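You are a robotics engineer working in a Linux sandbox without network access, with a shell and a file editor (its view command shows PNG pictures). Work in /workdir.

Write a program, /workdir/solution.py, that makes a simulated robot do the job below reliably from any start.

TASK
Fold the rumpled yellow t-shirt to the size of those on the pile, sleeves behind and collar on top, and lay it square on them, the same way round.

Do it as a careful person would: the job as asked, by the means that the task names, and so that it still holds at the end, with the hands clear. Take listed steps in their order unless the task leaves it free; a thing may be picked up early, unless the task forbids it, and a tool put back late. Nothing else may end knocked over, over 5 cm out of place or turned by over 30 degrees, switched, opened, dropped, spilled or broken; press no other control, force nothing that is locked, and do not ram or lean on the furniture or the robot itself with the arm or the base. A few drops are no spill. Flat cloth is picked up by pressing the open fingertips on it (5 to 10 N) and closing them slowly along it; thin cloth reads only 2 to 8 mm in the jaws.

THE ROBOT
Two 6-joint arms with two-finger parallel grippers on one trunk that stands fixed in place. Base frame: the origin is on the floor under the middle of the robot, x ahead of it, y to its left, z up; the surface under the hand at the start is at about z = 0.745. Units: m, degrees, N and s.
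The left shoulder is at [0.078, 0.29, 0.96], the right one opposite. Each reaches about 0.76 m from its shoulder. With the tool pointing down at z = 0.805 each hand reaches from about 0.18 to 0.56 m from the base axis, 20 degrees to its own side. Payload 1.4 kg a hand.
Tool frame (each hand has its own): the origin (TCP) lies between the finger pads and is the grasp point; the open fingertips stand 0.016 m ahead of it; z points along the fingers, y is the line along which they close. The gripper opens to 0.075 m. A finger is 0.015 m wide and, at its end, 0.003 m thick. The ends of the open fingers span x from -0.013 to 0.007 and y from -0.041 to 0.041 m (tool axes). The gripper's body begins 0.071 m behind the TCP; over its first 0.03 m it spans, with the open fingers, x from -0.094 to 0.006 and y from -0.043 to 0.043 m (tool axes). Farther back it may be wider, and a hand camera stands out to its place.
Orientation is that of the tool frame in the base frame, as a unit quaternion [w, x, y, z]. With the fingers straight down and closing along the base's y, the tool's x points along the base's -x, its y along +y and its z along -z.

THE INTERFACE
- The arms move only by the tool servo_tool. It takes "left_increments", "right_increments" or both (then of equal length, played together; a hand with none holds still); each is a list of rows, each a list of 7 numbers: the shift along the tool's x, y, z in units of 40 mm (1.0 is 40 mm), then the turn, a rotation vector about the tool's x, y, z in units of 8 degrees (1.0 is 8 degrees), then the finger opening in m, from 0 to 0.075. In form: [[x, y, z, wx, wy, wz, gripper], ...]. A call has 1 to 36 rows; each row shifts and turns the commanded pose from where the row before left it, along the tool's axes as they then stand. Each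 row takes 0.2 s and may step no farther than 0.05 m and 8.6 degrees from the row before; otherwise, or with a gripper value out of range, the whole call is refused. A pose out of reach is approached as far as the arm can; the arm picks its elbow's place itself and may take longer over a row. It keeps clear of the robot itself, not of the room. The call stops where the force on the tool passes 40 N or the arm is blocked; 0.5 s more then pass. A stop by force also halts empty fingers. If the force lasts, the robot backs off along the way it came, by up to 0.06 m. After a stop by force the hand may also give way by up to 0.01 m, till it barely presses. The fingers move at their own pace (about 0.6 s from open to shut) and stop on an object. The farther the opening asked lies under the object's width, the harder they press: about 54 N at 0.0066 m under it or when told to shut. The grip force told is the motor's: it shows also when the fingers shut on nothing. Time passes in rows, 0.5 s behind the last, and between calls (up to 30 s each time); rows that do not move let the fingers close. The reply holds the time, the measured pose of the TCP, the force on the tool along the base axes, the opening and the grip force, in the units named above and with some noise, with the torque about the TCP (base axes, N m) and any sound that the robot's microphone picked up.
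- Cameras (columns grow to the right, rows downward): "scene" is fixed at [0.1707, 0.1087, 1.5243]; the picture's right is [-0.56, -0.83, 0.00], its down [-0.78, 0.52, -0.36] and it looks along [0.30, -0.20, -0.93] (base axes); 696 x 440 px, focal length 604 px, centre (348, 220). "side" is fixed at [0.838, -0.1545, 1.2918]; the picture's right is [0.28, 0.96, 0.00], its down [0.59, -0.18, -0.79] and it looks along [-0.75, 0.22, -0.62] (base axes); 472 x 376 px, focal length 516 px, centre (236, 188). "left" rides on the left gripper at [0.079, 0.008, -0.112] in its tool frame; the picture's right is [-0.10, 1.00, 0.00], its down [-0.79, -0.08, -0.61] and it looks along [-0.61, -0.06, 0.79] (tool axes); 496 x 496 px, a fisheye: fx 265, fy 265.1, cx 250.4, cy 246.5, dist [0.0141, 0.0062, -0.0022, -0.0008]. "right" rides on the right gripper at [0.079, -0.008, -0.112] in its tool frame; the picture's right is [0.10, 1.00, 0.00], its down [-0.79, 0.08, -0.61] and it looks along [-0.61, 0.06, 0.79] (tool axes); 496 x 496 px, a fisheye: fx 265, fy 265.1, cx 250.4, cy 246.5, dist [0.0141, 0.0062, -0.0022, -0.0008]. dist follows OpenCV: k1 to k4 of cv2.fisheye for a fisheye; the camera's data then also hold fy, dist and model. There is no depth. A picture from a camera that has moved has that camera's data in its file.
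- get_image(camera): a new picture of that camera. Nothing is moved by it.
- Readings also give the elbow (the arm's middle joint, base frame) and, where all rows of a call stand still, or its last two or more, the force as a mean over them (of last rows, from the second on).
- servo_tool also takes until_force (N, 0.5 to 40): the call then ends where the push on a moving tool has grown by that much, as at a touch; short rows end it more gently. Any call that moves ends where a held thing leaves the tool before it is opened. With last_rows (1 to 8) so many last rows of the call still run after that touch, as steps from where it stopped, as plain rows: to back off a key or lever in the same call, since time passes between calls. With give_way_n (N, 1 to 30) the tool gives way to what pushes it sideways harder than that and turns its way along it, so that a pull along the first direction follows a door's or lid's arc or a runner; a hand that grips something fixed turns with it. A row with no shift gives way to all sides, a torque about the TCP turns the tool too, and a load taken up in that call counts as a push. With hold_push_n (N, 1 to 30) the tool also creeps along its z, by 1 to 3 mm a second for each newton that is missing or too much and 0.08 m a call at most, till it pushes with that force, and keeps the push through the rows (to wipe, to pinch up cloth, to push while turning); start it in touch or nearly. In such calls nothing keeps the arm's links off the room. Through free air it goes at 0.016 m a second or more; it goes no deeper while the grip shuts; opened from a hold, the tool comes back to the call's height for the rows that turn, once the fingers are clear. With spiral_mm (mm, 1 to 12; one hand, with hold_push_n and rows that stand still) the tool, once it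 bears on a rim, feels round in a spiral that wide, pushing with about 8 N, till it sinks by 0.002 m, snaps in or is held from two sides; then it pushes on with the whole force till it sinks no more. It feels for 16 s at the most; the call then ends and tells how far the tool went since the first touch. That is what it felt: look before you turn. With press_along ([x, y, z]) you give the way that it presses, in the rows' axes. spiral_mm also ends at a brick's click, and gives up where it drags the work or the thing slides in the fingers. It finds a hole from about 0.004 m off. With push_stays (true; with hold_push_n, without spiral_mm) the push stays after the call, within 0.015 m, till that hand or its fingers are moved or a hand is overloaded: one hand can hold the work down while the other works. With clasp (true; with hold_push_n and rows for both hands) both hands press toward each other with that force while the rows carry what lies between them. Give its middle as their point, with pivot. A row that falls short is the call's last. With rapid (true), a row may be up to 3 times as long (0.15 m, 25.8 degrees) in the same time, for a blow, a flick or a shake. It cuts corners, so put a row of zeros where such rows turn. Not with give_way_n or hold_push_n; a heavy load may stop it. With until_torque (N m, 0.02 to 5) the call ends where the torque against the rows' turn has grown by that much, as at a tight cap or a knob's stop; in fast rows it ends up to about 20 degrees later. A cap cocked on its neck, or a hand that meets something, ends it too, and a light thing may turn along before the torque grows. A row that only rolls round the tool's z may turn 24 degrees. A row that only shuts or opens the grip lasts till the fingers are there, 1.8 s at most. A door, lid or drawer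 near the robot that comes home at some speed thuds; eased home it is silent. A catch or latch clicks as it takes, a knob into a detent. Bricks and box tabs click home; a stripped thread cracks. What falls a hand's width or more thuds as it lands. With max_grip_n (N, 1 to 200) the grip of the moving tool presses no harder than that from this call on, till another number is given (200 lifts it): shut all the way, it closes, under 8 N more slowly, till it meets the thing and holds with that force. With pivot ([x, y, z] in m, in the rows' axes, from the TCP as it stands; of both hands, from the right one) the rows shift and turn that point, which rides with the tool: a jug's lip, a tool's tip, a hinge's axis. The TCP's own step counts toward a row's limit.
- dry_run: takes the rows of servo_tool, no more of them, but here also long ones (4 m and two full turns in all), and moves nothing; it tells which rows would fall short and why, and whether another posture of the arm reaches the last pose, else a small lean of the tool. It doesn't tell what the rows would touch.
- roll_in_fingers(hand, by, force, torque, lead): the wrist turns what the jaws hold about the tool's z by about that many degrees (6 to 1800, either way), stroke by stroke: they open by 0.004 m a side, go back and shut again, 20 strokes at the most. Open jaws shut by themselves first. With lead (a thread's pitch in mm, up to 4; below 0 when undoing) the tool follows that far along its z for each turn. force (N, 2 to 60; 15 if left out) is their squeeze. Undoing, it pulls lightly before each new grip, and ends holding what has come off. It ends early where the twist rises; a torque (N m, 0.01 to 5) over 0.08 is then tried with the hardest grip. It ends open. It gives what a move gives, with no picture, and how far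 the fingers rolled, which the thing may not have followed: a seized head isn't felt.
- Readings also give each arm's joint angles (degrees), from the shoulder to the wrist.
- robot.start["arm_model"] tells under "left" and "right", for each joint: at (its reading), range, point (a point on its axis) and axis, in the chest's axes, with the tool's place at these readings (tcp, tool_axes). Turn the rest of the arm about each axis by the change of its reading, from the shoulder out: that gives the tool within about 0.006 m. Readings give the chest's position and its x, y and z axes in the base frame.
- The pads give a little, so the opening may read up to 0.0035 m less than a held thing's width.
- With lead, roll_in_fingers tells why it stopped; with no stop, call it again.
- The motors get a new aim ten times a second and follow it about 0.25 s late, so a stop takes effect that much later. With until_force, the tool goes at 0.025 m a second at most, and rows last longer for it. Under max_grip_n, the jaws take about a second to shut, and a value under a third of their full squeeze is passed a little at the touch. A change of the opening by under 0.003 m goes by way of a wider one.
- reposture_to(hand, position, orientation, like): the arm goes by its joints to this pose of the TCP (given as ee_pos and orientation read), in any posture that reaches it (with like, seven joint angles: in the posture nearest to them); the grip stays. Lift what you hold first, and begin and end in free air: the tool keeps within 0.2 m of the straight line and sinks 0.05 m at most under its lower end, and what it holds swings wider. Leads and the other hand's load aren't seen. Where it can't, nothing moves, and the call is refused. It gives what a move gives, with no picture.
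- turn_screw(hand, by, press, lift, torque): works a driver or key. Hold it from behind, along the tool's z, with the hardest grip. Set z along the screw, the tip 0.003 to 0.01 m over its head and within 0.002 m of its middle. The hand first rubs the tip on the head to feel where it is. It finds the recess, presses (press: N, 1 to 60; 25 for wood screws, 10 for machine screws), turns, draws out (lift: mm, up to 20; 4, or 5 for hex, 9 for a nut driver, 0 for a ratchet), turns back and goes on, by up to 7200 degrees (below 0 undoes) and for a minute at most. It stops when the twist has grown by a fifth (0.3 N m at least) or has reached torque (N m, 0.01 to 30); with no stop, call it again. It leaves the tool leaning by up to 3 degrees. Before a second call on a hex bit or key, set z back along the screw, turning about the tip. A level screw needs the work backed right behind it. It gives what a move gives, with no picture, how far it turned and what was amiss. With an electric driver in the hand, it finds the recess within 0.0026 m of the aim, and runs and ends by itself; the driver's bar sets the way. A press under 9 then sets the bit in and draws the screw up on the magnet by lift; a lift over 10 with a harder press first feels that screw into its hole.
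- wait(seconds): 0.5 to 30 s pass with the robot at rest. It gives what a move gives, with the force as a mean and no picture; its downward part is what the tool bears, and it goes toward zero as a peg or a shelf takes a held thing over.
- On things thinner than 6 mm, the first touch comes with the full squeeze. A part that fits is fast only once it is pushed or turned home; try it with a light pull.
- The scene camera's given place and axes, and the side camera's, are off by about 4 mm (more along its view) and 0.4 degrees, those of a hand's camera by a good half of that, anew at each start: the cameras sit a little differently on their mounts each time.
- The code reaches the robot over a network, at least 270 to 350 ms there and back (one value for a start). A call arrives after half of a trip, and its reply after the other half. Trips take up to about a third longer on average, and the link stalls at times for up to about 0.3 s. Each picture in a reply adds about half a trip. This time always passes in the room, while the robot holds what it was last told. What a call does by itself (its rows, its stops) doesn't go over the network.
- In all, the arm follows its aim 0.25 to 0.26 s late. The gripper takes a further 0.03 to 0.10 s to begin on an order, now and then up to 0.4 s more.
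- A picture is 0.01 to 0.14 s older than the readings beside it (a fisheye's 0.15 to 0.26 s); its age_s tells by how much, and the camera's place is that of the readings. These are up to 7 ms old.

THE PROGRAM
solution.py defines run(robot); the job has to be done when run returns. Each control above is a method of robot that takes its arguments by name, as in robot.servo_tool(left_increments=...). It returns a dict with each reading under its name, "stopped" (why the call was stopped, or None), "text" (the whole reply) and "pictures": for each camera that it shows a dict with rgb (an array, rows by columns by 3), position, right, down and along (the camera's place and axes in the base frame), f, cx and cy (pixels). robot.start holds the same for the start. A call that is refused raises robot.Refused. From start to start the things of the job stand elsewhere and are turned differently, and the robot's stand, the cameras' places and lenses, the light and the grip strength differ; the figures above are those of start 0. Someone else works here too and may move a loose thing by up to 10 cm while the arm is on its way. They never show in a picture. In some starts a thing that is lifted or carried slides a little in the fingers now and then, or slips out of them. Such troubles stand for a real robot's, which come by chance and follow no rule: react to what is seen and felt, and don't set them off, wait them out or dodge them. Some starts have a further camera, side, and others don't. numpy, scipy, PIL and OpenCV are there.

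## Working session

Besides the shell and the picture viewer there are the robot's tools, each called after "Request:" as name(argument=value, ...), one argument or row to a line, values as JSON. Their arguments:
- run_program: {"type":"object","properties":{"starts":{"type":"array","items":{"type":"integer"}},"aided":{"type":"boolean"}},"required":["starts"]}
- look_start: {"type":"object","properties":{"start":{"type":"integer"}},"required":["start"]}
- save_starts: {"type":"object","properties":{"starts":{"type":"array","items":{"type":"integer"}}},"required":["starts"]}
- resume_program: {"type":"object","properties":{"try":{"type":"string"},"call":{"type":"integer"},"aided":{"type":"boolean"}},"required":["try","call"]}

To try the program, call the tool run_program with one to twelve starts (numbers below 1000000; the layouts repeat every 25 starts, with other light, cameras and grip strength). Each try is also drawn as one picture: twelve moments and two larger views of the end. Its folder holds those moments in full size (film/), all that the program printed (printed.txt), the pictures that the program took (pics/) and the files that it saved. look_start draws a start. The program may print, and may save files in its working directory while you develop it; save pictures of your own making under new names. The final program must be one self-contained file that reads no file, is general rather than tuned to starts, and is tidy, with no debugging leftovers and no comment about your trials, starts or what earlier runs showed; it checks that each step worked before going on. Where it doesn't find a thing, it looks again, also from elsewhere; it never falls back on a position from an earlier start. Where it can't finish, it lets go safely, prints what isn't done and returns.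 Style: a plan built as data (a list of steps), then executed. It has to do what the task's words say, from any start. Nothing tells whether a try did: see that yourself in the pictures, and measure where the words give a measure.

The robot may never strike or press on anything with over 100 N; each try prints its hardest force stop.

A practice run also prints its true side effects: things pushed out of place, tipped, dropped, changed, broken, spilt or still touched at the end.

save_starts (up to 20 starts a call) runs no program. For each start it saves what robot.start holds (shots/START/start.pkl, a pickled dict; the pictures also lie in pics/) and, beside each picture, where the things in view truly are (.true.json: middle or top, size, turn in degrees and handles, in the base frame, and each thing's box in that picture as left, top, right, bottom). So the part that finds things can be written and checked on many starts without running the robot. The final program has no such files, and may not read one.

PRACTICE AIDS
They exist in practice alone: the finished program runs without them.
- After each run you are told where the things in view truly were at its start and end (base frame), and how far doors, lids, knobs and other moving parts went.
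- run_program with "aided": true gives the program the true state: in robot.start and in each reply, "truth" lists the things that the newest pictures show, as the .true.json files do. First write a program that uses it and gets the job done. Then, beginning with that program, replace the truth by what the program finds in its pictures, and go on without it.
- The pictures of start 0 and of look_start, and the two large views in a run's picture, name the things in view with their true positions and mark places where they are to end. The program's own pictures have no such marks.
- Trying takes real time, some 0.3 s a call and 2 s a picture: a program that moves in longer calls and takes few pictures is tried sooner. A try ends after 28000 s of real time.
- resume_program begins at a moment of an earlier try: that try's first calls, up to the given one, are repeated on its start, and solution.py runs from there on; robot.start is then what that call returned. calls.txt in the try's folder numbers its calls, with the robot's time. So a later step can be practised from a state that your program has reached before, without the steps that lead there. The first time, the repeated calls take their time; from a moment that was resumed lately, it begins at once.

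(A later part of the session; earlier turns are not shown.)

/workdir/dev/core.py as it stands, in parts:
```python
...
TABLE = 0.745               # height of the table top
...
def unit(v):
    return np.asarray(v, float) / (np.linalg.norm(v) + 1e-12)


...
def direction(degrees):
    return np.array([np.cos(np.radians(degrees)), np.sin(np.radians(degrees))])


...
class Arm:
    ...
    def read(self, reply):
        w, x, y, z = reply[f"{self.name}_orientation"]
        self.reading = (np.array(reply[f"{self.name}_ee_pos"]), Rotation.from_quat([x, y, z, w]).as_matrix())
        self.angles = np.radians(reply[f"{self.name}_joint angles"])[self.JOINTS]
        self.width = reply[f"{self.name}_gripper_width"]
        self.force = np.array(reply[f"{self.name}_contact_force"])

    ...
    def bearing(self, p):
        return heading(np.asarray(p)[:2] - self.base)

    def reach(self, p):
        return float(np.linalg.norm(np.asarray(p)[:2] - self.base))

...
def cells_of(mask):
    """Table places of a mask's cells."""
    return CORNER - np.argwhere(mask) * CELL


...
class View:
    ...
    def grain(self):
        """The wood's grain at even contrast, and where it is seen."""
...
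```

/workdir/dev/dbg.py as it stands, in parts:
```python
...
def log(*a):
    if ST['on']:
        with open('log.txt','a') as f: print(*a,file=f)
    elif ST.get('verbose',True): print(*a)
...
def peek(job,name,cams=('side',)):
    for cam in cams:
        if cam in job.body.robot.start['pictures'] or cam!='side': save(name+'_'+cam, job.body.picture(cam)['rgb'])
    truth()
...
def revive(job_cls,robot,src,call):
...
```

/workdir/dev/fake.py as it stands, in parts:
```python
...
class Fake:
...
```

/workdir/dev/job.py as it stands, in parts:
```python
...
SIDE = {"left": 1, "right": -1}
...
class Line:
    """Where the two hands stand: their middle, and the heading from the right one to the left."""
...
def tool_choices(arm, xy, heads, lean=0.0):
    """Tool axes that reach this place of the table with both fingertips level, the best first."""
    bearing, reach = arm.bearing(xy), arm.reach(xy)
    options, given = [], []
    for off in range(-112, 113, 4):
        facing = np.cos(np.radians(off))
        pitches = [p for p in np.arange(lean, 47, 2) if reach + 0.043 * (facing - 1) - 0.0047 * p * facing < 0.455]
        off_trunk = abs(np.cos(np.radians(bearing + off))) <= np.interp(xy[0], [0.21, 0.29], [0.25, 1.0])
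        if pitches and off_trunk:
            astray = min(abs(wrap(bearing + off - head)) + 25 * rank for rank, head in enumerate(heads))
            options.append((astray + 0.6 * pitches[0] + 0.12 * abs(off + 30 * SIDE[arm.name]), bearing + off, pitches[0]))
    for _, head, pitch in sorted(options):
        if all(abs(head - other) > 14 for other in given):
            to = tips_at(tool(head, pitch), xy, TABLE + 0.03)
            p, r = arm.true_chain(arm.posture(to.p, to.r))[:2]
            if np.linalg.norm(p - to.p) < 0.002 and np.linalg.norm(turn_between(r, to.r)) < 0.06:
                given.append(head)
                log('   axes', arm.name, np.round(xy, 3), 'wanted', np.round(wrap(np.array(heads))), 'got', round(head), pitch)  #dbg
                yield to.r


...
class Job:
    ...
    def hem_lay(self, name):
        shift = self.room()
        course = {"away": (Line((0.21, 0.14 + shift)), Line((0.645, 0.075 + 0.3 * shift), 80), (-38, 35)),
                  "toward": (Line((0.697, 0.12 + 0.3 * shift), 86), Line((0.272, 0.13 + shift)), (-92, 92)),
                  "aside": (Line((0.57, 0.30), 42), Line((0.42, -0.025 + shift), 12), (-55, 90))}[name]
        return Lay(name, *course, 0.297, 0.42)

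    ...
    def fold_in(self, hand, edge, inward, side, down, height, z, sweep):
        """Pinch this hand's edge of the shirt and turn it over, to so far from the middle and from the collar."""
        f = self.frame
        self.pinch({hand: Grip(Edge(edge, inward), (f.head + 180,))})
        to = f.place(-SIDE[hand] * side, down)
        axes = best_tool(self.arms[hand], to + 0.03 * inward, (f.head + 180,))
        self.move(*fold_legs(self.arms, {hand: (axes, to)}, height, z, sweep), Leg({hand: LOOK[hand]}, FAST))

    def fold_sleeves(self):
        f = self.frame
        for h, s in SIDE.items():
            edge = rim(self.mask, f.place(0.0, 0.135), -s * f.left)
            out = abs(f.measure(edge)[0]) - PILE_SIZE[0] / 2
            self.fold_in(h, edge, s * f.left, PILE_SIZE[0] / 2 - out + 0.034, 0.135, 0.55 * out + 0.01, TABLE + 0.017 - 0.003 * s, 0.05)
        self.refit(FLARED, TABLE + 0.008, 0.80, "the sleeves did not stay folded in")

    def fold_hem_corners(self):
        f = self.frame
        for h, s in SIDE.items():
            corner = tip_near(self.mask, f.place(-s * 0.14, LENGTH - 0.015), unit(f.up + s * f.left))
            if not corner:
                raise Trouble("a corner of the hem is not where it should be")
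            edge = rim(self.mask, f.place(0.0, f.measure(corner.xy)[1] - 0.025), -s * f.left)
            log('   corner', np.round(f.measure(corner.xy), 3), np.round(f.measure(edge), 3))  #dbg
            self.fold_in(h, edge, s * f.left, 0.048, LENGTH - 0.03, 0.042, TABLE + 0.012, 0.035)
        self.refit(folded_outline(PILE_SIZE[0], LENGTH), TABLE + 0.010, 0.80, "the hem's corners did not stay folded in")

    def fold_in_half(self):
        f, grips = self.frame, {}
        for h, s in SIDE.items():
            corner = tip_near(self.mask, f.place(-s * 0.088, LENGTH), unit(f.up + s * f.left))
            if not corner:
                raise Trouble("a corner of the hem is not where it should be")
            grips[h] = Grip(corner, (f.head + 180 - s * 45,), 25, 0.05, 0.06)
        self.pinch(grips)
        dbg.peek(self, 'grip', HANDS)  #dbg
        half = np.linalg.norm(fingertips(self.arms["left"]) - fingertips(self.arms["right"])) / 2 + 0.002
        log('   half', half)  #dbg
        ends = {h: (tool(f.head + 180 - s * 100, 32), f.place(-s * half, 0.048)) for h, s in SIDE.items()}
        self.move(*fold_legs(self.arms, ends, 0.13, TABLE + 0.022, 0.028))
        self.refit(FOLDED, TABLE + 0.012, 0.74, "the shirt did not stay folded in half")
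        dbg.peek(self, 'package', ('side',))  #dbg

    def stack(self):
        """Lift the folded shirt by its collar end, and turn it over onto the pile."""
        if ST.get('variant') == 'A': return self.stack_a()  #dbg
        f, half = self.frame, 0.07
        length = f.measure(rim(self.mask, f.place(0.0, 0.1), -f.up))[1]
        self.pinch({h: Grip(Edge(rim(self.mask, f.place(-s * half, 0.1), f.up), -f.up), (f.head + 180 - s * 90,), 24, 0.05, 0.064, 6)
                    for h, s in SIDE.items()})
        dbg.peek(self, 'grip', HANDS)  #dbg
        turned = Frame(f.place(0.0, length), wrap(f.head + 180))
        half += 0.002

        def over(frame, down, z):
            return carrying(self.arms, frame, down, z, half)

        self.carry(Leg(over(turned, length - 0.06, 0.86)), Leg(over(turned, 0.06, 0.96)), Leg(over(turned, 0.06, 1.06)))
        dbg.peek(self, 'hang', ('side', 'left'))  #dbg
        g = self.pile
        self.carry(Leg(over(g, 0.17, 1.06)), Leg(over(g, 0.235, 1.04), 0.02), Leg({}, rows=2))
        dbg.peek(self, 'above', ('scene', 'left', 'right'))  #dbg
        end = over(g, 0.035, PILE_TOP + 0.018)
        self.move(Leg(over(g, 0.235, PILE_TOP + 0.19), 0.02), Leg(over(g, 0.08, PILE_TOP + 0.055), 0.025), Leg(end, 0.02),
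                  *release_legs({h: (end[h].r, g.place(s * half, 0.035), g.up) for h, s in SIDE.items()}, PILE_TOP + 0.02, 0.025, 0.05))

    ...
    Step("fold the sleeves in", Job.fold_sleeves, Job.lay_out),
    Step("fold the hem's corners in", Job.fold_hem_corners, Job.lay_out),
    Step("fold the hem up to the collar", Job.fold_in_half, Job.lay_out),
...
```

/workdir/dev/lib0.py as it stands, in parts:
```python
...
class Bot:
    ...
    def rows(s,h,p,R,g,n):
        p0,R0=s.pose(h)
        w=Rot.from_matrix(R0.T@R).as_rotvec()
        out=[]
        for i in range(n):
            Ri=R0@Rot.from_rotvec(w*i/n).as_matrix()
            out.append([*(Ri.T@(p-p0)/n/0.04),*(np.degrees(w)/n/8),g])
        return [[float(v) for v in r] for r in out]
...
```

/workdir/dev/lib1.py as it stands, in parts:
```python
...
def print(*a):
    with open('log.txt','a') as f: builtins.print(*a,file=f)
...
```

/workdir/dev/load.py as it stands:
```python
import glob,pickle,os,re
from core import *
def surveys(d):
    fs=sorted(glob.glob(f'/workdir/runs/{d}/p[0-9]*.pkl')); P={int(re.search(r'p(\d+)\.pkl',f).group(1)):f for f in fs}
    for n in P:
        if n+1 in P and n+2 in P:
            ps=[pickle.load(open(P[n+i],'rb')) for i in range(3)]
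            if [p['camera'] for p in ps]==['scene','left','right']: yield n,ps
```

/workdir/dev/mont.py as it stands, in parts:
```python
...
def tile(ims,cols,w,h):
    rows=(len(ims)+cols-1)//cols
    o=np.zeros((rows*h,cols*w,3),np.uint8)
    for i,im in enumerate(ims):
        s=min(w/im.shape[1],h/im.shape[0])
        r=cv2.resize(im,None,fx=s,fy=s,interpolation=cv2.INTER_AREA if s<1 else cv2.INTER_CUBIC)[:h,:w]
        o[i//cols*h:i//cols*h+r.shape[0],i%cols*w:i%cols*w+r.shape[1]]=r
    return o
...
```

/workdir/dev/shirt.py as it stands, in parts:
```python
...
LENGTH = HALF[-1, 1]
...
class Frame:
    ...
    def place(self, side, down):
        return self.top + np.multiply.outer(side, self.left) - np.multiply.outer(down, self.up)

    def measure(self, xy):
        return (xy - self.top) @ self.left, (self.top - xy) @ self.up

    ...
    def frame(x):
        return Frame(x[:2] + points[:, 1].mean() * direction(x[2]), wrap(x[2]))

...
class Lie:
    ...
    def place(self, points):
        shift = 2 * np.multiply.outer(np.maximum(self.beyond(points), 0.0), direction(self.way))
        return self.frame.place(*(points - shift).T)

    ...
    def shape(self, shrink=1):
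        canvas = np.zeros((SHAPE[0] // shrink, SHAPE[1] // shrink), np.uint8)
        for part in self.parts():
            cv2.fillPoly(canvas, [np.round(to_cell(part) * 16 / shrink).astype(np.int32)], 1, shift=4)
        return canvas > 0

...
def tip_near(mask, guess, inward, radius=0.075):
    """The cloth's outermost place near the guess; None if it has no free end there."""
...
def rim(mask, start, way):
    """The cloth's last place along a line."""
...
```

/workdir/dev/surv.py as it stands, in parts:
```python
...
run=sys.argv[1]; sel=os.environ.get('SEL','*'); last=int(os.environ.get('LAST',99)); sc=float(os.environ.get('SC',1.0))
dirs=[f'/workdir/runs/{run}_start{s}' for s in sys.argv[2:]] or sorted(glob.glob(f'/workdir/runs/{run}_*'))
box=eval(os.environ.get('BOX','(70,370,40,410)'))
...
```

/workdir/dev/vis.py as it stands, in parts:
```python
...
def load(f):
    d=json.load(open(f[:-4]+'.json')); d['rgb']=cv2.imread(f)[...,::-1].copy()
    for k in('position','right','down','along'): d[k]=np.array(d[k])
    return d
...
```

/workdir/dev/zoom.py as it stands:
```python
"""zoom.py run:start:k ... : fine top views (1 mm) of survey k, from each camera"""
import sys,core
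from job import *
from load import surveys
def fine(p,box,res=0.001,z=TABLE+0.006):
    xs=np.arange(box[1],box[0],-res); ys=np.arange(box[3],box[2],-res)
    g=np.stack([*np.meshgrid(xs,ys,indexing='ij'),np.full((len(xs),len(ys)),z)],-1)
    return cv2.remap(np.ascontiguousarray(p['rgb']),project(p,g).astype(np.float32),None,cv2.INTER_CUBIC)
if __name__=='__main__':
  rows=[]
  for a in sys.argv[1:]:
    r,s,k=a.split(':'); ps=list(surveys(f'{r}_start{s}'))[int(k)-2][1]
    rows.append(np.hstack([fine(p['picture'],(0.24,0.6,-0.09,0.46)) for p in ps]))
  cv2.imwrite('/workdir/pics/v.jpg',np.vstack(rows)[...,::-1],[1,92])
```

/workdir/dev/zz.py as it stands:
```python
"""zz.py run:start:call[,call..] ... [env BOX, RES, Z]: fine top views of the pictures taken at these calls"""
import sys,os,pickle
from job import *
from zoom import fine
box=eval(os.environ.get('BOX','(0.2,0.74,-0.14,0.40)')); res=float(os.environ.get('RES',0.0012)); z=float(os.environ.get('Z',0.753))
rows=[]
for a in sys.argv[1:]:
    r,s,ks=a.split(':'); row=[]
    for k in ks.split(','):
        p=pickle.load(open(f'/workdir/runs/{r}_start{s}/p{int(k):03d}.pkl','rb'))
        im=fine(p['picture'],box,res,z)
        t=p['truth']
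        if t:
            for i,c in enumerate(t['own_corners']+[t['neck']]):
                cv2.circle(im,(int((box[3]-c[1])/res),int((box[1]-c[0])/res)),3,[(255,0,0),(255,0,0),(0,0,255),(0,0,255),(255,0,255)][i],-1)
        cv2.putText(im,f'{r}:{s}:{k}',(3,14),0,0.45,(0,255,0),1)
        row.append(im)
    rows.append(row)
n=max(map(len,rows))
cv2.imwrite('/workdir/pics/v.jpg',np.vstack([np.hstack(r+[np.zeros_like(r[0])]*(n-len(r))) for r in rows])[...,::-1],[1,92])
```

View /workdir/pics/v.jpg

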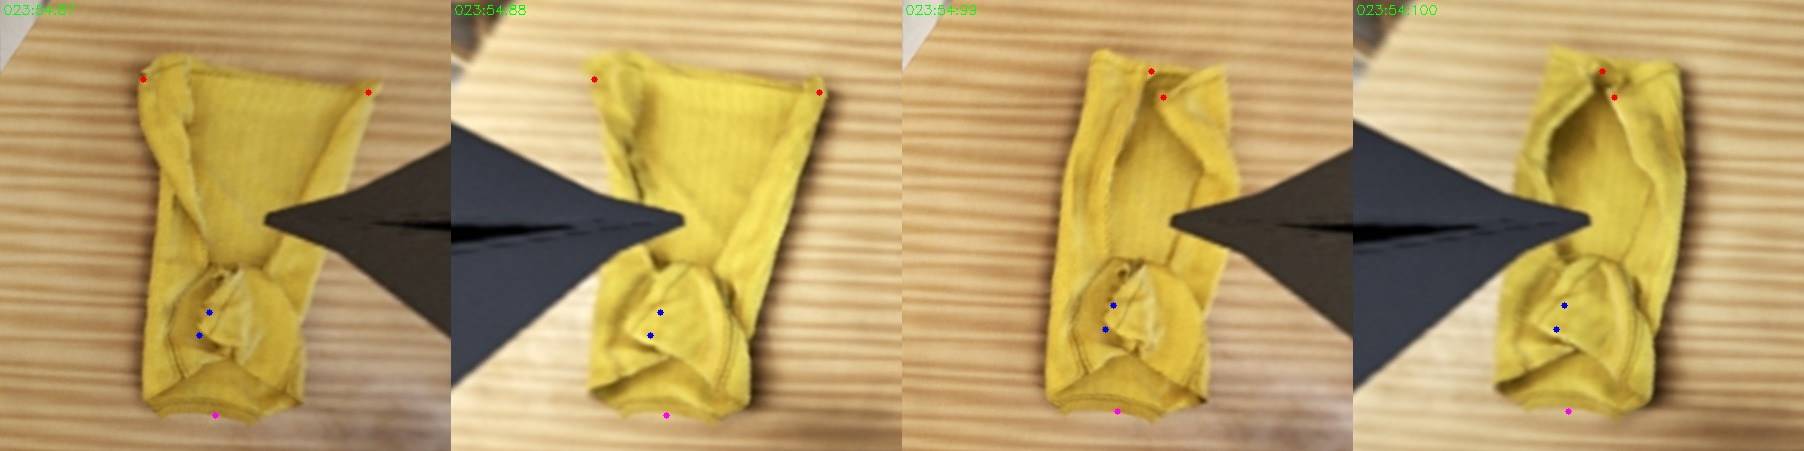

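```bash
cd /workdir/dev; python3 - <<'EOF'
s=open('job.py').read()
s=s.replace("pitches = [p for p in np.arange(lean, 47, 2) if reach + 0.043 * (facing - 1) - 0.0047 * p * facing < 0.455]",
"pitches = [p for p in range(int(lean), 47) if reach + 0.043 * (facing - 1) - 0.0047 * p * facing < 0.457]")
s=s.replace("self.fold_in(h, edge, s * f.left, 0.048, LENGTH - 0.03, 0.042, TABLE + 0.012, 0.035)","self.fold_in(h, edge, s * f.left, 0.062, LENGTH - 0.028, 0.04, TABLE + 0.012, 0.025)")
s=s.replace('''"away": (Line((0.21, 0.14 + shift)), Line((0.645, 0.075 + 0.3 * shift), 80), (-38, 35))''','''"away": (Line((0.21, 0.145 + shift)), Line((0.633, 0.048 + 0.5 * shift), 76), (-45, 35))''')
open('job.py','w').write(s)
EOF
cat > t13.py <<'EOF'
from job import *
import dbg
from fake import Fake
j=dbg.revive(Job,Fake(54),'023_start54',100)
f=j.frame
for h,s in SIDE.items():
    c=tip_near(j.mask, f.place(-s * 0.088, LENGTH), unit(f.up + s * f.left)); print(c)
    arm=j.arms[h]; xy=c.xy+0.025*c.inward; print(arm.reach(xy),arm.bearing(xy),arm.base)
    next(tool_choices(arm,xy,(f.head+180-s*45,),25))
EOF
python3 t13.py
```

```text
Edge(xy=array([0.67664887, 0.1618015 ]), inward=array([-0.7996247 , -0.60050007]))
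0.6160151670494448 -14.40136926756813 [0.06 0.3 ]
   axes left [0.657 0.147] wanted [-53.] got -50 40
Edge(xy=array([0.65627209, 0.0127776 ]), inward=array([-0.60050007,  0.7996247 ]))
0.6697741346698568 29.79092205436239 [ 0.06 -0.3 ]
   axes right [0.641 0.033] wanted [37.] got 38 46
```

Request:
resume_program(
  try="022_start54",
  call=76,
  aided=true,
)

```text
start 54: the program ran to its end; ended at 297 s after 56 calls; force stops 0; side effects: none; picture: runs/024_start54/film.png
truly, at the start (base frame, m): small yellow t-shirt middle [0.386, 0.139, 0.779], its own corners (two of the hem, then the upper outer ends) [[0.377, 0.102, 0.747], [0.364, 0.159, 0.747], [0.374, 0.238, 0.746], [0.441, 0.103, 0.746]], the middle of its top edge [0.38, 0.17, 0.803], 19% lying open; folded red t-shirt middle [0.357, -0.272, 0.776], turned -85.0 degrees; folded blue t-shirt middle [0.357, -0.266, 0.755], turned -87.0 degrees
truly, at the end (base frame, m): small yellow t-shirt middle [0.343, -0.267, 0.8], its own corners (two of the hem, then the upper outer ends) [[0.425, -0.191, 0.822], [0.466, -0.322, 0.807], [0.338, -0.238, 0.793], [0.326, -0.228, 0.791]], the middle of its top edge [0.441, -0.244, 0.802], 31% lying open; folded red t-shirt middle [0.357, -0.272, 0.776], turned -85.0 degrees; folded blue t-shirt middle [0.357, -0.266, 0.755], turned -87.0 degrees
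The shirt lies folded on the pile.
```

```bash
cd /workdir; sed -n '/STATE 100/,$p' runs/024_start54/log.txt | cut -c1-240; ls runs/024_start54; cat dev/mont.py
```

```text
STATE 100
   refit 0.934 Frame(top=array([0.2460209 , 0.15729674]), head=np.float64(169.81587295706868))
STEP fold the hem up to the collar 235.3
#101 [195s cpu4.3 t=239.4] n=2 | l [0.367, 0.368, 1.099] e[-3, -2, -1] F[-2, -1, -2] w66.0 | r [0.369, -0.164, 1.097] e[-1, -4, -3] F[-2, 0, -2] w66.0
   axes left [0.661 0.153] wanted [-55.] got -54 43
   axes right [0.638 0.022] wanted [35.] got 33 44
#102 dry 14 ok
#103 [208s cpu4.6 t=243.7] n=14 | l [0.654, 0.154, 0.768] e[19, -5, 26] F[10, 0, 2] w4.7 | r [0.63, 0.026, 0.772] e[18, 8, 30] F[-1, -1, 3] w4.7
#104 pic left
saved 3 grip_left
#105 pic right
saved 4 grip_right
   truth [[0.667, 0.119, 0.767], [0.631, 0.046, 0.76], [0.362, 0.162, 0.777], [0.372, 0.174, 0.766]] neck [0.259, 0.151, 0.747] open 0.52 top 0.779
   half 0.05928105466181194
#106 [255s cpu4.8 t=250.3] n=23 | l [0.261, 0.221, 0.854] e[-4, -1, -2] F[0, 0, -3] w35.0 | r [0.243, 0.086, 0.848] e[1, -2, -7] F[3, 1, -2] w35.7
#107 [258s cpu4.8 t=252.3] n=6 | l [0.37, 0.367, 1.099] e[0, -3, -1] F[-3, 0, -3] w0.0 | r [0.37, -0.155, 1.098] e[0, 5, -2] F[-2, -2, -2] w0.0
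#108 pic scene
#109 pic left
   grain 0.94 47191 [-0.1 -0.1 -0.3] [ 1. -2.  1.]
#110 pic right
   grain 0.92 40714 [0.  0.3 0.1] [-0. -1.  1.]
   truth [[0.265, 0.207, 0.752], [0.261, 0.071, 0.75], [0.355, 0.164, 0.768], [0.37, 0.174, 0.765]] neck [0.259, 0.151, 0.747] open 0.29 top 0.785
saved 5 survey
STATE 110
   refit 0.838 Frame(top=array([0.24378412, 0.14598538]), head=np.float64(167.7329529116687))
   truth [[0.265, 0.207, 0.752], [0.261, 0.071, 0.75], [0.355, 0.164, 0.768], [0.37, 0.174, 0.765]] neck [0.259, 0.151, 0.747] open 0.29 top 0.785
STEP look at the pile again 252.3
#111 [269s cpu5.9 t=257.9] n=11 | l [0.37, 0.367, 1.1] e[0, -3, 0] F[-2, -2, -3] w0.0 | r [0.38, -0.271, 1.098] e[0, -1, -2] F[2, 0, 1] w0.0
#112 pic right
   grain 0.94 14146 [1.  0.5 0.2] [ 4. -6.  1.]
#113 [276s cpu6.4 t=261.9] n=11 | l [0.37, 0.367, 1.1] e[0, -3, 0] F[-2, -1, -3] w0.0 | r [0.382, -0.27, 1.098] e[2, 0, -2] F[2, 0, 3] w0.0
#114 pic right
   grain 0.89 24208 [ 0.8  0.2 -0.2] [-0. -4. -2.]
   pile fits [(np.float64(0.844), 6), (np.float64(0.659), 81), (np.float64(0.84), -174), (np.float64(0.658), -99)]
pile 0.8442392349243164 Frame(top=array([ 0.46883036, -0.26025623]), head=np.float64(5.978779638026396)) {'name': 'folded red t-shirt', 'centre': [0.357, -0.272, 0.776], 'size': [0.189, 0.229, 0.021], 'yaw': -85.0, 'tilt': 0, 'foot_top_z': 
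saved 6 pile
STEP turn the shirt over onto the pile 261.9
#115 [281s cpu7.1 t=264.7] n=2 | l [0.37, 0.368, 1.1] e[0, -2, 0] F[-2, -1, -2] w70.1 | r [0.382, -0.27, 1.097] e[2, 0, -3] F[3, 1, 2] w70.1
   axes left [0.289 0.208] wanted [-102.] got -102 24
   axes right [0.265 0.07 ] wanted [78.] got 77 24
#116 dry 14 ok
#117 [306s cpu7.4 t=269.4] n=14 | l [0.311, 0.205, 0.769] e[19, -10, 17] F[-2, 0, 13] w6.8 | r [0.279, 0.073, 0.773] e[12, 19, 25] F[-3, -3, 11] w5.9
#118 pic left
saved 7 grip_left
#119 pic right
saved 8 grip_right
   truth [[0.309, 0.196, 0.756], [0.276, 0.085, 0.752], [0.352, 0.166, 0.767], [0.367, 0.175, 0.764]] neck [0.272, 0.165, 0.75] open 0.26 top 0.784
#120 [345s cpu7.5 t=273.5] n=11 | l [0.414, 0.188, 1.071] e[-2, 0, -3] F[0, 0, -1] w6.5 | r [0.387, 0.031, 1.074] e[2, -1, 1] F[-2, -1, -3] w5.6
#121 pic left
saved 9 hang_left
   truth [[0.413, 0.179, 1.056], [0.385, 0.051, 1.054], [0.427, 0.151, 0.98], [0.426, 0.162, 0.963]] neck [0.388, 0.14, 1.033] open 0.1 top 1.087
#122 [379s cpu7.7 t=278.3] n=17 | l [0.228, -0.203, 1.045] e[2, 0, -7] F[-1, 3, -2] w6.5 | r [0.24, -0.358, 1.056] e[3, 1, 1] F[2, 1, 1] w5.3
#123 pic scene
saved 10 above_scene
#124 pic left
saved 11 above_left
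#125 pic right
saved 12 above_right
   truth [[0.219, -0.213, 1.027], [0.237, -0.347, 1.032], [0.249, -0.247, 0.948], [0.247, -0.237, 0.93]] neck [0.209, -0.258, 1.009] open 0.11 top 1.064
#126 [432s cpu8.0 t=285.3] n=23 | l [0.463, -0.178, 0.898] e[1, 0, 3] F[-7, 6, -1] w49.6 | r [0.48, -0.337, 0.886] e[0, 1, -10] F[-2, 0, -2] w49.9
STEP check the result 285.3
#127 [437s cpu8.0 t=288.7] n=12 | l [0.368, 0.371, 1.1] e[-2, 1, 0] F[-3, -1, -4] w0.0 | r [0.384, -0.27, 1.1] e[4, 0, 0] F[2, -1, 1] w0.0
#128 pic right
   grain 0.92 13002 [ 0.9  0.1 -0.1] [4. 5. 2.]
#129 [444s cpu8.5 t=292.7] n=11 | l [0.368, 0.372, 1.101] e[-2, 2, 1] F[-2, -1, -3] w0.0 | r [0.382, -0.27, 1.098] e[2, 0, -2] F[3, 1, 2] w0.0
#130 pic right
   grain 0.91 24505 [0.  0.7 0.1] [ 2. -3. -0.]
saved 13 end
saved 14 end_right
   truth [[0.425, -0.191, 0.822], [0.466, -0.322, 0.807], [0.338, -0.238, 0.793], [0.326, -0.228, 0.791]] neck [0.441, -0.244, 0.802] open 0.31 top 0.834
#131 [452s cpu9.3 t=296.1] n=7 | l [0.17, 0.472, 1.023] e[0, 2, 3] F[2, 2, 3] w0.0 | r [0.172, -0.47, 1.023] e[2, 0, 3] F[0, 1, 1] w0.0
#132 pic scene
saved 15 end_scene
   truth [[0.425, -0.191, 0.822], [0.466, -0.322, 0.807], [0.338, -0.238, 0.793], [0.326, -0.228, 0.791]] neck [0.441, -0.244, 0.802] open 0.31 top 0.834
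END [-0.098  0.104] [-0.005  0.211] 0.8316157361770768
calls.txt
d001_survey.jpg
d002_survey.jpg
d003_grip_left.jpg
d004_grip_right.jpg
d005_survey.jpg
d006_pile.jpg
d007_grip_left.jpg
d008_grip_right.jpg
d009_hang_left.jpg
d010_above_scene.jpg
d011_above_left.jpg
d012_above_right.jpg
d013_end.jpg
d014_end_right.jpg
d015_end_scene.jpg
film
film.png
j088.pkl
j100.pkl
j110.pkl
log.txt
p086.pkl
p087.pkl
p088.pkl
p098.pkl
p099.pkl
p100.pkl
p104.pkl
p105.pkl
p108.pkl
p109.pkl
p110.pkl
p112.pkl
p114.pkl
p118.pkl
p119.pkl
p121.pkl
p123.pkl
p124.pkl
p125.pkl
p128.pkl
p130.pkl
p132.pkl
pics
printed.txt
solution.py
import pickle,sys,cv2,numpy as np
def tile(ims,cols,w,h):
    rows=(len(ims)+cols-1)//cols
    o=np.zeros((rows*h,cols*w,3),np.uint8)
    for i,im in enumerate(ims):
        s=min(w/im.shape[1],h/im.shape[0])
        r=cv2.resize(im,None,fx=s,fy=s,interpolation=cv2.INTER_AREA if s<1 else cv2.INTER_CUBIC)[:h,:w]
        o[i//cols*h:i//cols*h+r.shape[0],i%cols*w:i%cols*w+r.shape[1]]=r
    return o
if __name__=='__main__':
  for cam in ['scene','right','left']:
    ims=[]
    for i in range(12):
        s=pickle.load(open(f'shots/{i}/start.pkl','rb'))
        im=s['pictures'][cam]['rgb'][...,::-1].copy()
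        cv2.putText(im,str(i),(5,25),0,1,(0,255,0),2)
        ims.append(im)
        if cam=='scene':
            print(i,{c:(p['rgb'].shape,np.round(p['position'],2).tolist(),p['f']) for c,p in s['pictures'].items() if c in('scene','side')})
    cv2.imwrite(f'dev/m_{cam}.png',tile(ims,4,480,360 if cam=='scene' else 480))
```

View /workdir/runs/024_start54/film.png

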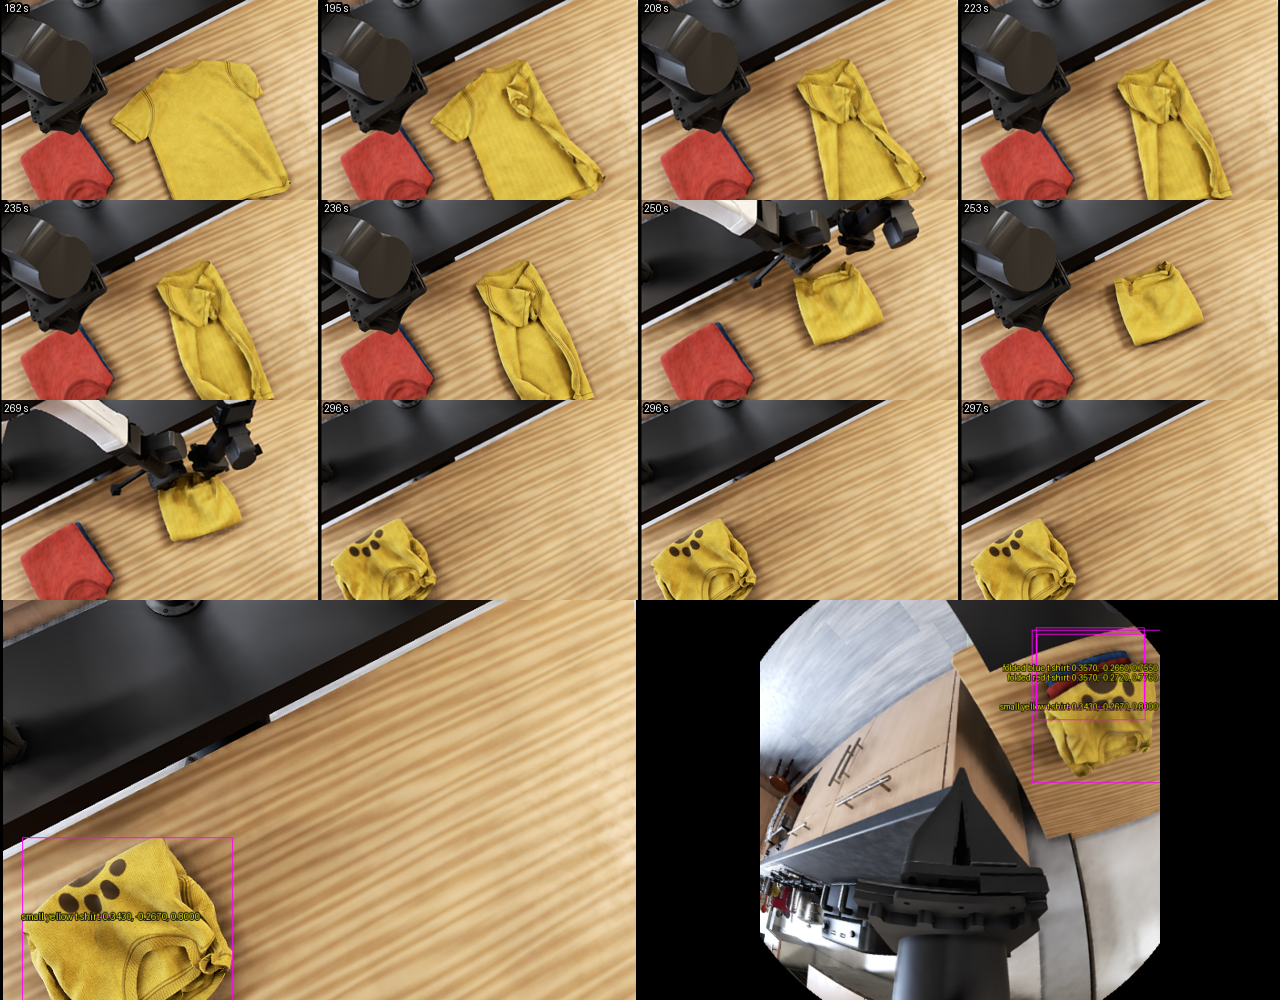

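```bash
cd /workdir/dev; BOX='(0.2,0.52,-0.02,0.30)' RES=0.0007 Z=0.765 python3 zz.py 024:54:98,108,109,110; cp ../pics/v.jpg ../pics/a.jpg;  BOX='(0.2,0.52,-0.43,-0.11)' RES=0.0007 Z=0.805 python3 zz.py 024:54:114,128,130,132; python3 -c "
import cv2,numpy as np
from mont import tile
a=cv2.imread('../pics/a.jpg'); b=cv2.imread('../pics/v.jpg')
c=tile([cv2.imread('../runs/024_start54/'+f) for f in ('d007_grip_left.jpg','d008_grip_right.jpg','d009_hang_left.jpg','d012_above_right.jpg')],4,a.shape[1]//4,a.shape[1]//4)
cv2.imwrite('../pics/v.jpg',np.vstack([a,c,b]))"
```

```text
(no output)
```

View /workdir/pics/v.jpg

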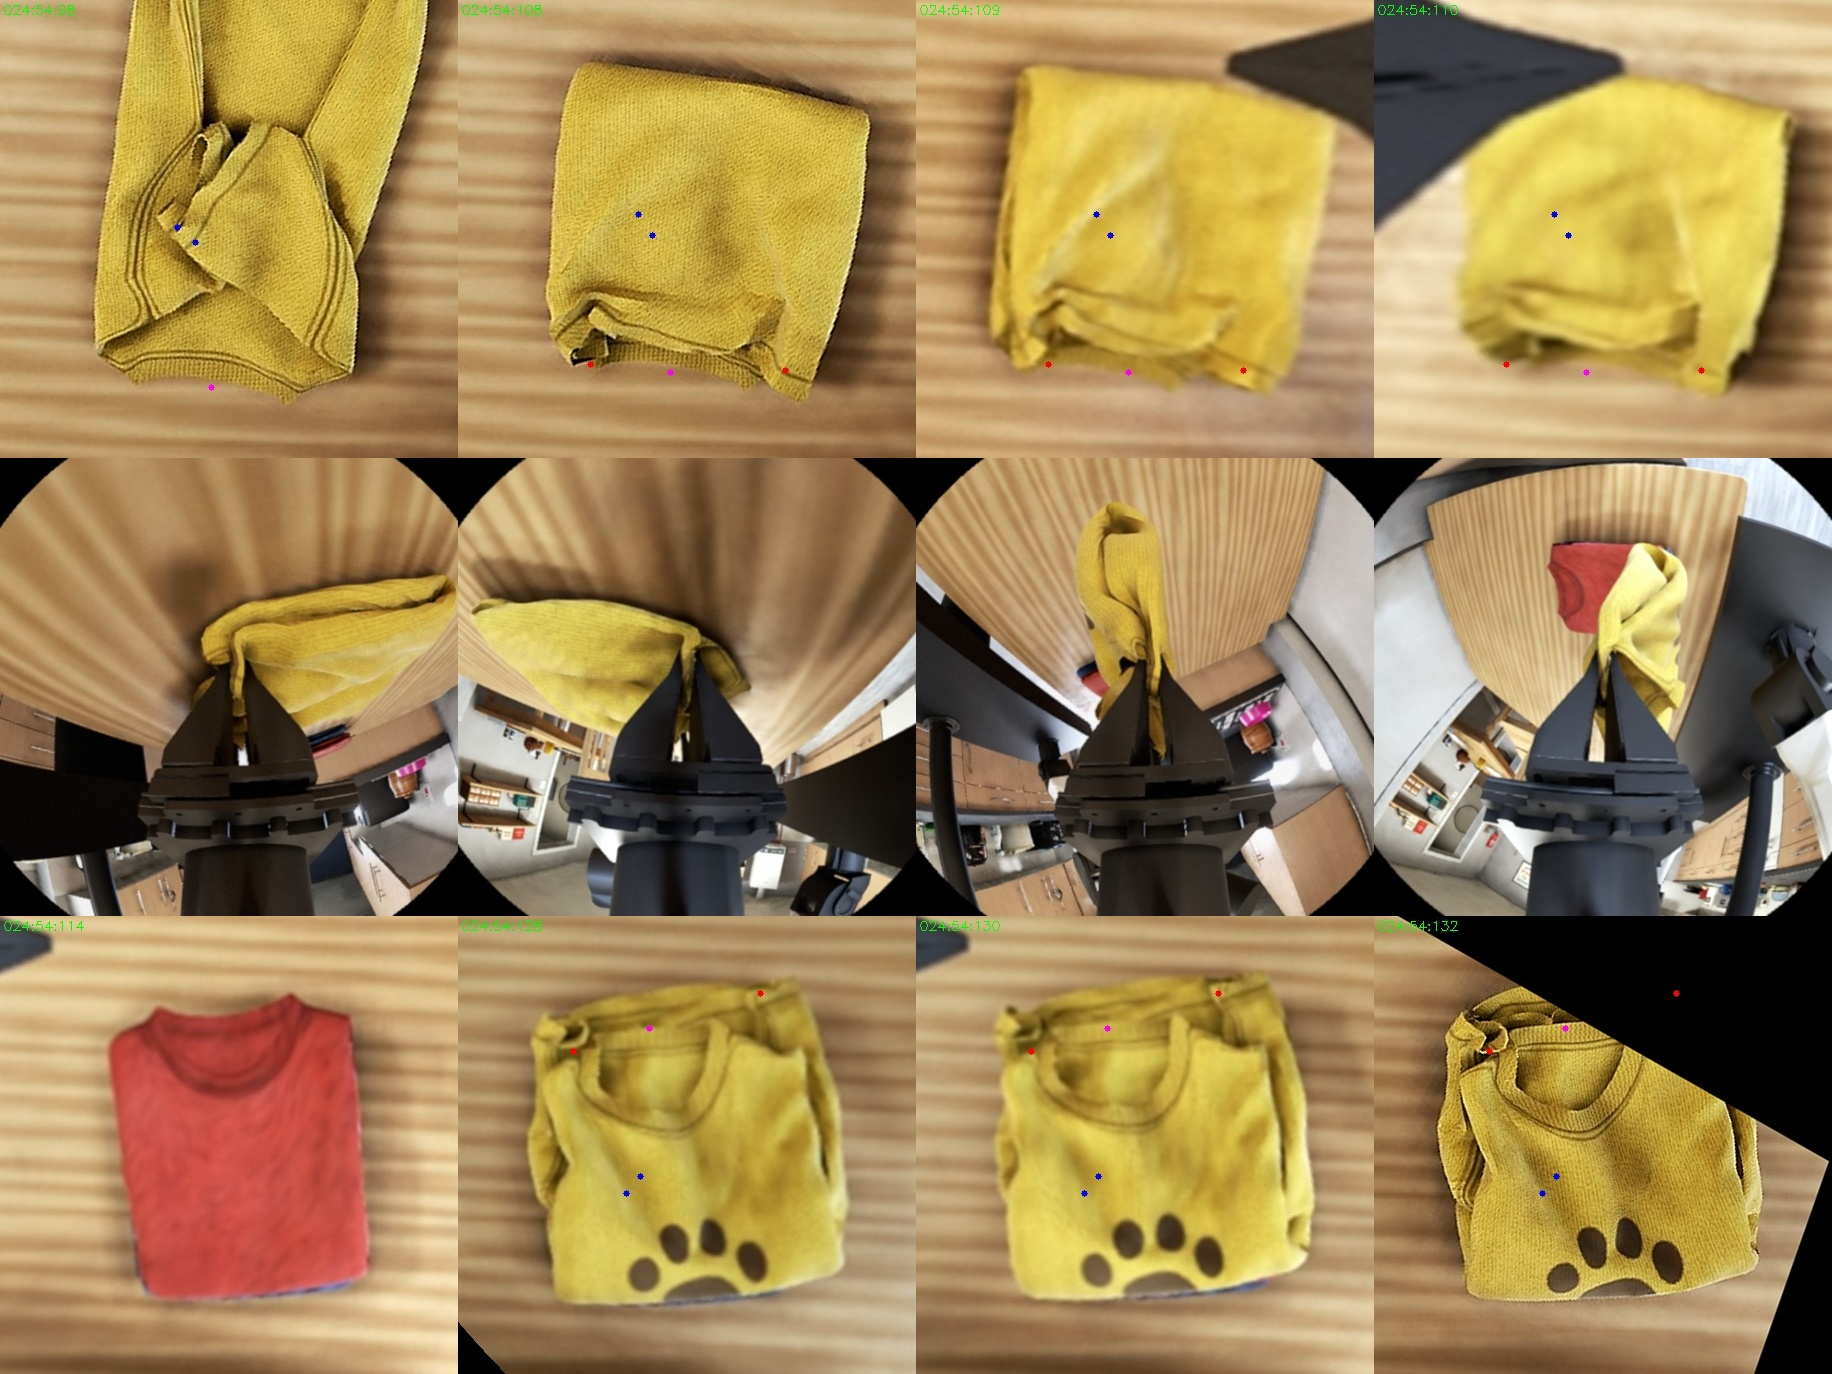

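```bash
cd /workdir/dev; cat > prof.py <<'EOF'
import sys
from job import *
import dbg
for a in sys.argv[1:]:
    r,s,k=a.split(':')
    j=dbg.revive(Job,None,f'{r}_start{s}',int(k))
    side,down=j.frame.measure(cells_of(j.mask))
    print(a,'down',down.min().round(3),down.max().round(3))
    for d in np.arange(0.03,down.max(),0.04):
        x=side[abs(down-d)<0.004]
        if len(x): print(f'   {d:.2f}: {x.min():.3f} {x.max():.3f}  w {np.ptp(x):.3f}')
EOF
python3 prof.py 024:54:88 024:54:100 024:54:110; python3 zz.py 024:54:86,98,99,100
```

```text
024:54:88 down 0.001 0.435
   0.03: -0.098 0.080  w 0.179
   0.07: -0.105 0.092  w 0.197
   0.11: -0.107 0.076  w 0.183
   0.15: -0.107 0.081  w 0.187
   0.19: -0.109 0.087  w 0.196
   0.23: -0.108 0.096  w 0.204
   0.27: -0.108 0.102  w 0.210
   0.31: -0.121 0.110  w 0.231
   0.35: -0.138 0.118  w 0.256
   0.39: -0.146 0.132  w 0.278
   0.43: -0.113 0.128  w 0.241
024:54:100 down 0.0 0.44
   0.03: -0.085 0.098  w 0.183
   0.07: -0.090 0.097  w 0.187
   0.11: -0.093 0.090  w 0.183
   0.15: -0.093 0.095  w 0.188
   0.19: -0.095 0.102  w 0.197
   0.23: -0.096 0.107  w 0.204
   0.27: -0.098 0.109  w 0.207
   0.31: -0.096 0.106  w 0.202
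   0.35: -0.092 0.101  w 0.193
   0.39: -0.090 0.100  w 0.190
   0.43: -0.088 0.087  w 0.175
024:54:110 down 0.007 0.224
   0.03: -0.088 0.104  w 0.192
   0.07: -0.097 0.119  w 0.216
   0.11: -0.100 0.113  w 0.213
   0.15: -0.105 0.113  w 0.218
   0.19: -0.106 0.110  w 0.216
```

View /workdir/pics/v.jpg

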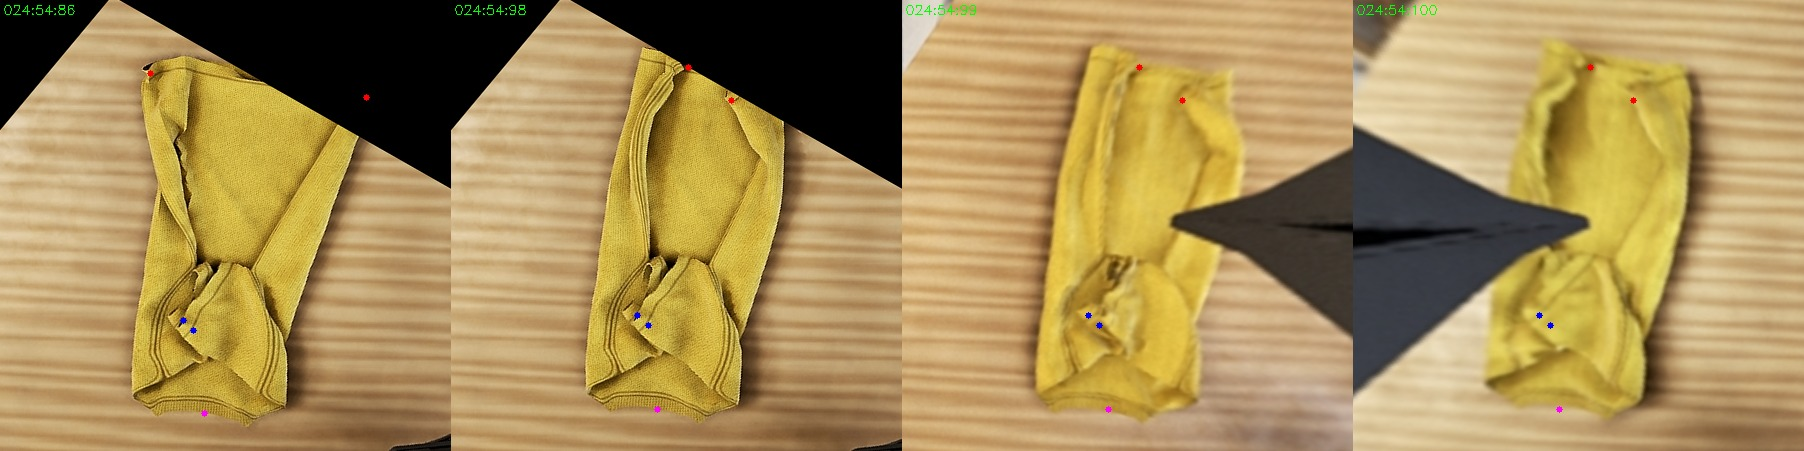

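```bash
cd /workdir/dev; python3 - <<'EOF'
s=open('job.py').read()
s=s.replace("edge = rim(self.mask, f.place(0.0, 0.135), -s * f.left)","edge = rim(self.mask, f.place(0.0, 0.148), -s * f.left)")
s=s.replace("PILE_SIZE[0] / 2 - out + 0.034, 0.135, 0.55","PILE_SIZE[0] / 2 - out + 0.030, 0.135, 0.55")
s=s.replace("0.062, LENGTH - 0.028, 0.04, TABLE + 0.012, 0.025)","0.057, LENGTH - 0.015, 0.04, TABLE + 0.012, 0.025)")
s=s.replace("(f.head + 180 - s * 45,), 25, 0.05, 0.06)","(f.head + 180 - s * 45,), 25, 0.036, 0.048)")
s=s.replace("24, 0.05, 0.064, 6)","24, 0.042, 0.058, 6)")
s=s.replace("dbg.peek(self, 'package', ('side',))  #dbg","")
open('job.py','w').write(s)
EOF
cat > fin.py <<'EOF'
"""fin.py run start...: strip, package, end of each try"""
import sys,os,pickle,re,glob
from job import *
from zoom import fine
run=sys.argv[1]; rows=[]; N=int(os.environ.get('N',380))
def view(d,k,c,half,z):
    p=pickle.load(open(f'{d}/p{k:03d}.pkl','rb')); box=(c[0]-half,c[0]+half,c[1]-half,c[1]+half); res=2*half/N
    im=cv2.resize(fine(p['picture'],box,res,z),(N,N)); t=p['truth']
    if t:
        for i,q in enumerate(t['own_corners']+[t['neck']]):
            cv2.circle(im,(int((box[3]-q[1])/res),int((box[1]-q[0])/res)),2,[(255,0,0),(255,0,0),(0,0,255),(0,0,255),(255,0,255)][i],-1)
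    cv2.putText(im,f"{d.split('start')[-1]}:{k}",(3,14),0,0.45,(0,255,0),1); return im
for s in sys.argv[2:]:
    d=f'/workdir/runs/{run}_start{s}'; L=open(d+'/log.txt').read()
    def after(step,cam):
        i=L.rfind('STEP '+step)
        m=i>=0 and re.search(r'#(\d+) pic '+cam+r'\n(?:   grain.*\n)?(?!saved \d+ (?:grip|hang|above))',L[i:])
        return m and int(m.group(1))
    row=[]
    i=L.rfind('STEP fold the sleeves'); m=re.findall(r'#(\d+) pic left',L[:i])
    pile=re.findall(r'pile [\d.]+ Frame\(top=array\(\[ *([-\d.]+), *([-\d.]+) *\]\), head=np.float64\(([-\d.]+)',L)
    ims=[(int(m[-1]) if m and i>0 else None,(0.44,0.1),0.27,0.75),(after("fold the hem's",'left'),(0.44,0.1),0.27,0.755),(after('fold the hem up','left'),(0.34,0.13),0.16,0.765)]
    if pile:
        x,y,h=map(float,pile[-1]); c=np.array([x,y])-0.112*direction(h)
        i=L.rfind('STEP check'); ks=re.findall(r'#(\d+) pic (?:right|scene)',L[i:]) if i>0 else []
        ims+=[(int(k),c,0.16,0.805) for k in ks[-2:]]
    row=[view(d,*a) if a[0] else np.zeros((N,N,3),np.uint8) for a in ims]
    rows.append(np.hstack(row+[np.zeros((N,N,3),np.uint8)]*(5-len(row))))
cv2.imwrite('/workdir/pics/v.jpg',np.vstack(rows)[...,::-1],[1,92])
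EOF
python3 fin.py 024 54
```

```text
(no output)
```

Request:
resume_program(
  try="022_start54",
  call=76,
  aided=true,
)

```text
start 54: the program ran to its end; ended at 242 s after 26 calls; force stops 0; side effects: none; picture: runs/025_start54/film.png
truly, at the start (base frame, m): small yellow t-shirt middle [0.386, 0.139, 0.779], its own corners (two of the hem, then the upper outer ends) [[0.377, 0.102, 0.747], [0.364, 0.159, 0.747], [0.374, 0.238, 0.746], [0.441, 0.103, 0.746]], the middle of its top edge [0.38, 0.17, 0.803], 19% lying open; folded red t-shirt middle [0.357, -0.272, 0.776], turned -85.0 degrees; folded blue t-shirt middle [0.357, -0.266, 0.755], turned -87.0 degrees
truly, at the end (base frame, m): small yellow t-shirt middle [0.45, 0.108, 0.754], its own corners (two of the hem, then the upper outer ends) [[0.664, 0.142, 0.775], [0.659, 0.055, 0.771], [0.34, 0.111, 0.795], [0.373, 0.125, 0.763]], the middle of its top edge [0.254, 0.13, 0.747], 53% lying open; folded red t-shirt middle [0.357, -0.272, 0.776], turned -85.0 degrees; folded blue t-shirt middle [0.357, -0.266, 0.755], turned -87.0 degrees
Could not fold the hem up to the collar: the place to pinch is out of reach. Trying again.
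```

```bash
cd /workdir/dev; python3 fin.py 025 54; sed -n '/STATE 100/,$p' ../runs/025_start54/log.txt | grep -vE "pic|grain|saved|dry" | cut -c1-200; python3 prof.py 025:54:100 025:54:110
```

```text
STATE 100
   refit 0.94 Frame(top=array([0.24767049, 0.13763915]), head=np.float64(173.41661379805413))
STEP fold the hem up to the collar 236.5
#101 [208s cpu4.9 t=240.9] n=2 | l [0.366, 0.369, 1.097] e[-4, -1, -3] F[1, -1, -1] w53.9 | r [0.371, -0.164, 1.094] e[1, -4, -6] F[-2, 0, -2] w53.9
   axes left [0.667 0.179] wanted [-52.] got -51 43
TROUBLE the place to pinch is out of reach
#102 [209s cpu4.9 t=242.3] n=1 | l [0.366, 0.369, 1.097] e[-4, -1, -3] F[0, 0, -2] w0.0 | r [0.37, -0.164, 1.095] e[0, -4, -5] F[-2, -1, -3] w0.0
025:54:100 down 0.006 0.452
   0.03: -0.083 0.081  w 0.164
   0.07: -0.089 0.118  w 0.207
   0.11: -0.091 0.106  w 0.197
   0.15: -0.092 0.095  w 0.187
   0.19: -0.094 0.095  w 0.189
   0.23: -0.096 0.097  w 0.193
   0.27: -0.096 0.097  w 0.193
   0.31: -0.094 0.095  w 0.189
   0.35: -0.099 0.091  w 0.189
   0.39: -0.105 0.090  w 0.194
   0.43: -0.112 0.074  w 0.186Traceback (most recent call last):
  File "/workdir/dev/prof.py", line 6, in <module>
    j=dbg.revive(Job,None,f'{r}_start{s}',int(k))
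  File "/workdir/dev/dbg.py", line 68, in revive
    d,ST['truth'],ST['pile']=pickle.load(open(f'/workdir/runs/{src}/j{call:03d}.pkl','rb')); ST['calls']=call
                                         ~~~~^^^^^^^^^^^^^^^^^^^^^^^^^^^^^^^^^^^^^^^^^^^^^
FileNotFoundError: [Errno 2] No such file or directory: '/workdir/runs/025_start54/j110.pkl'
```

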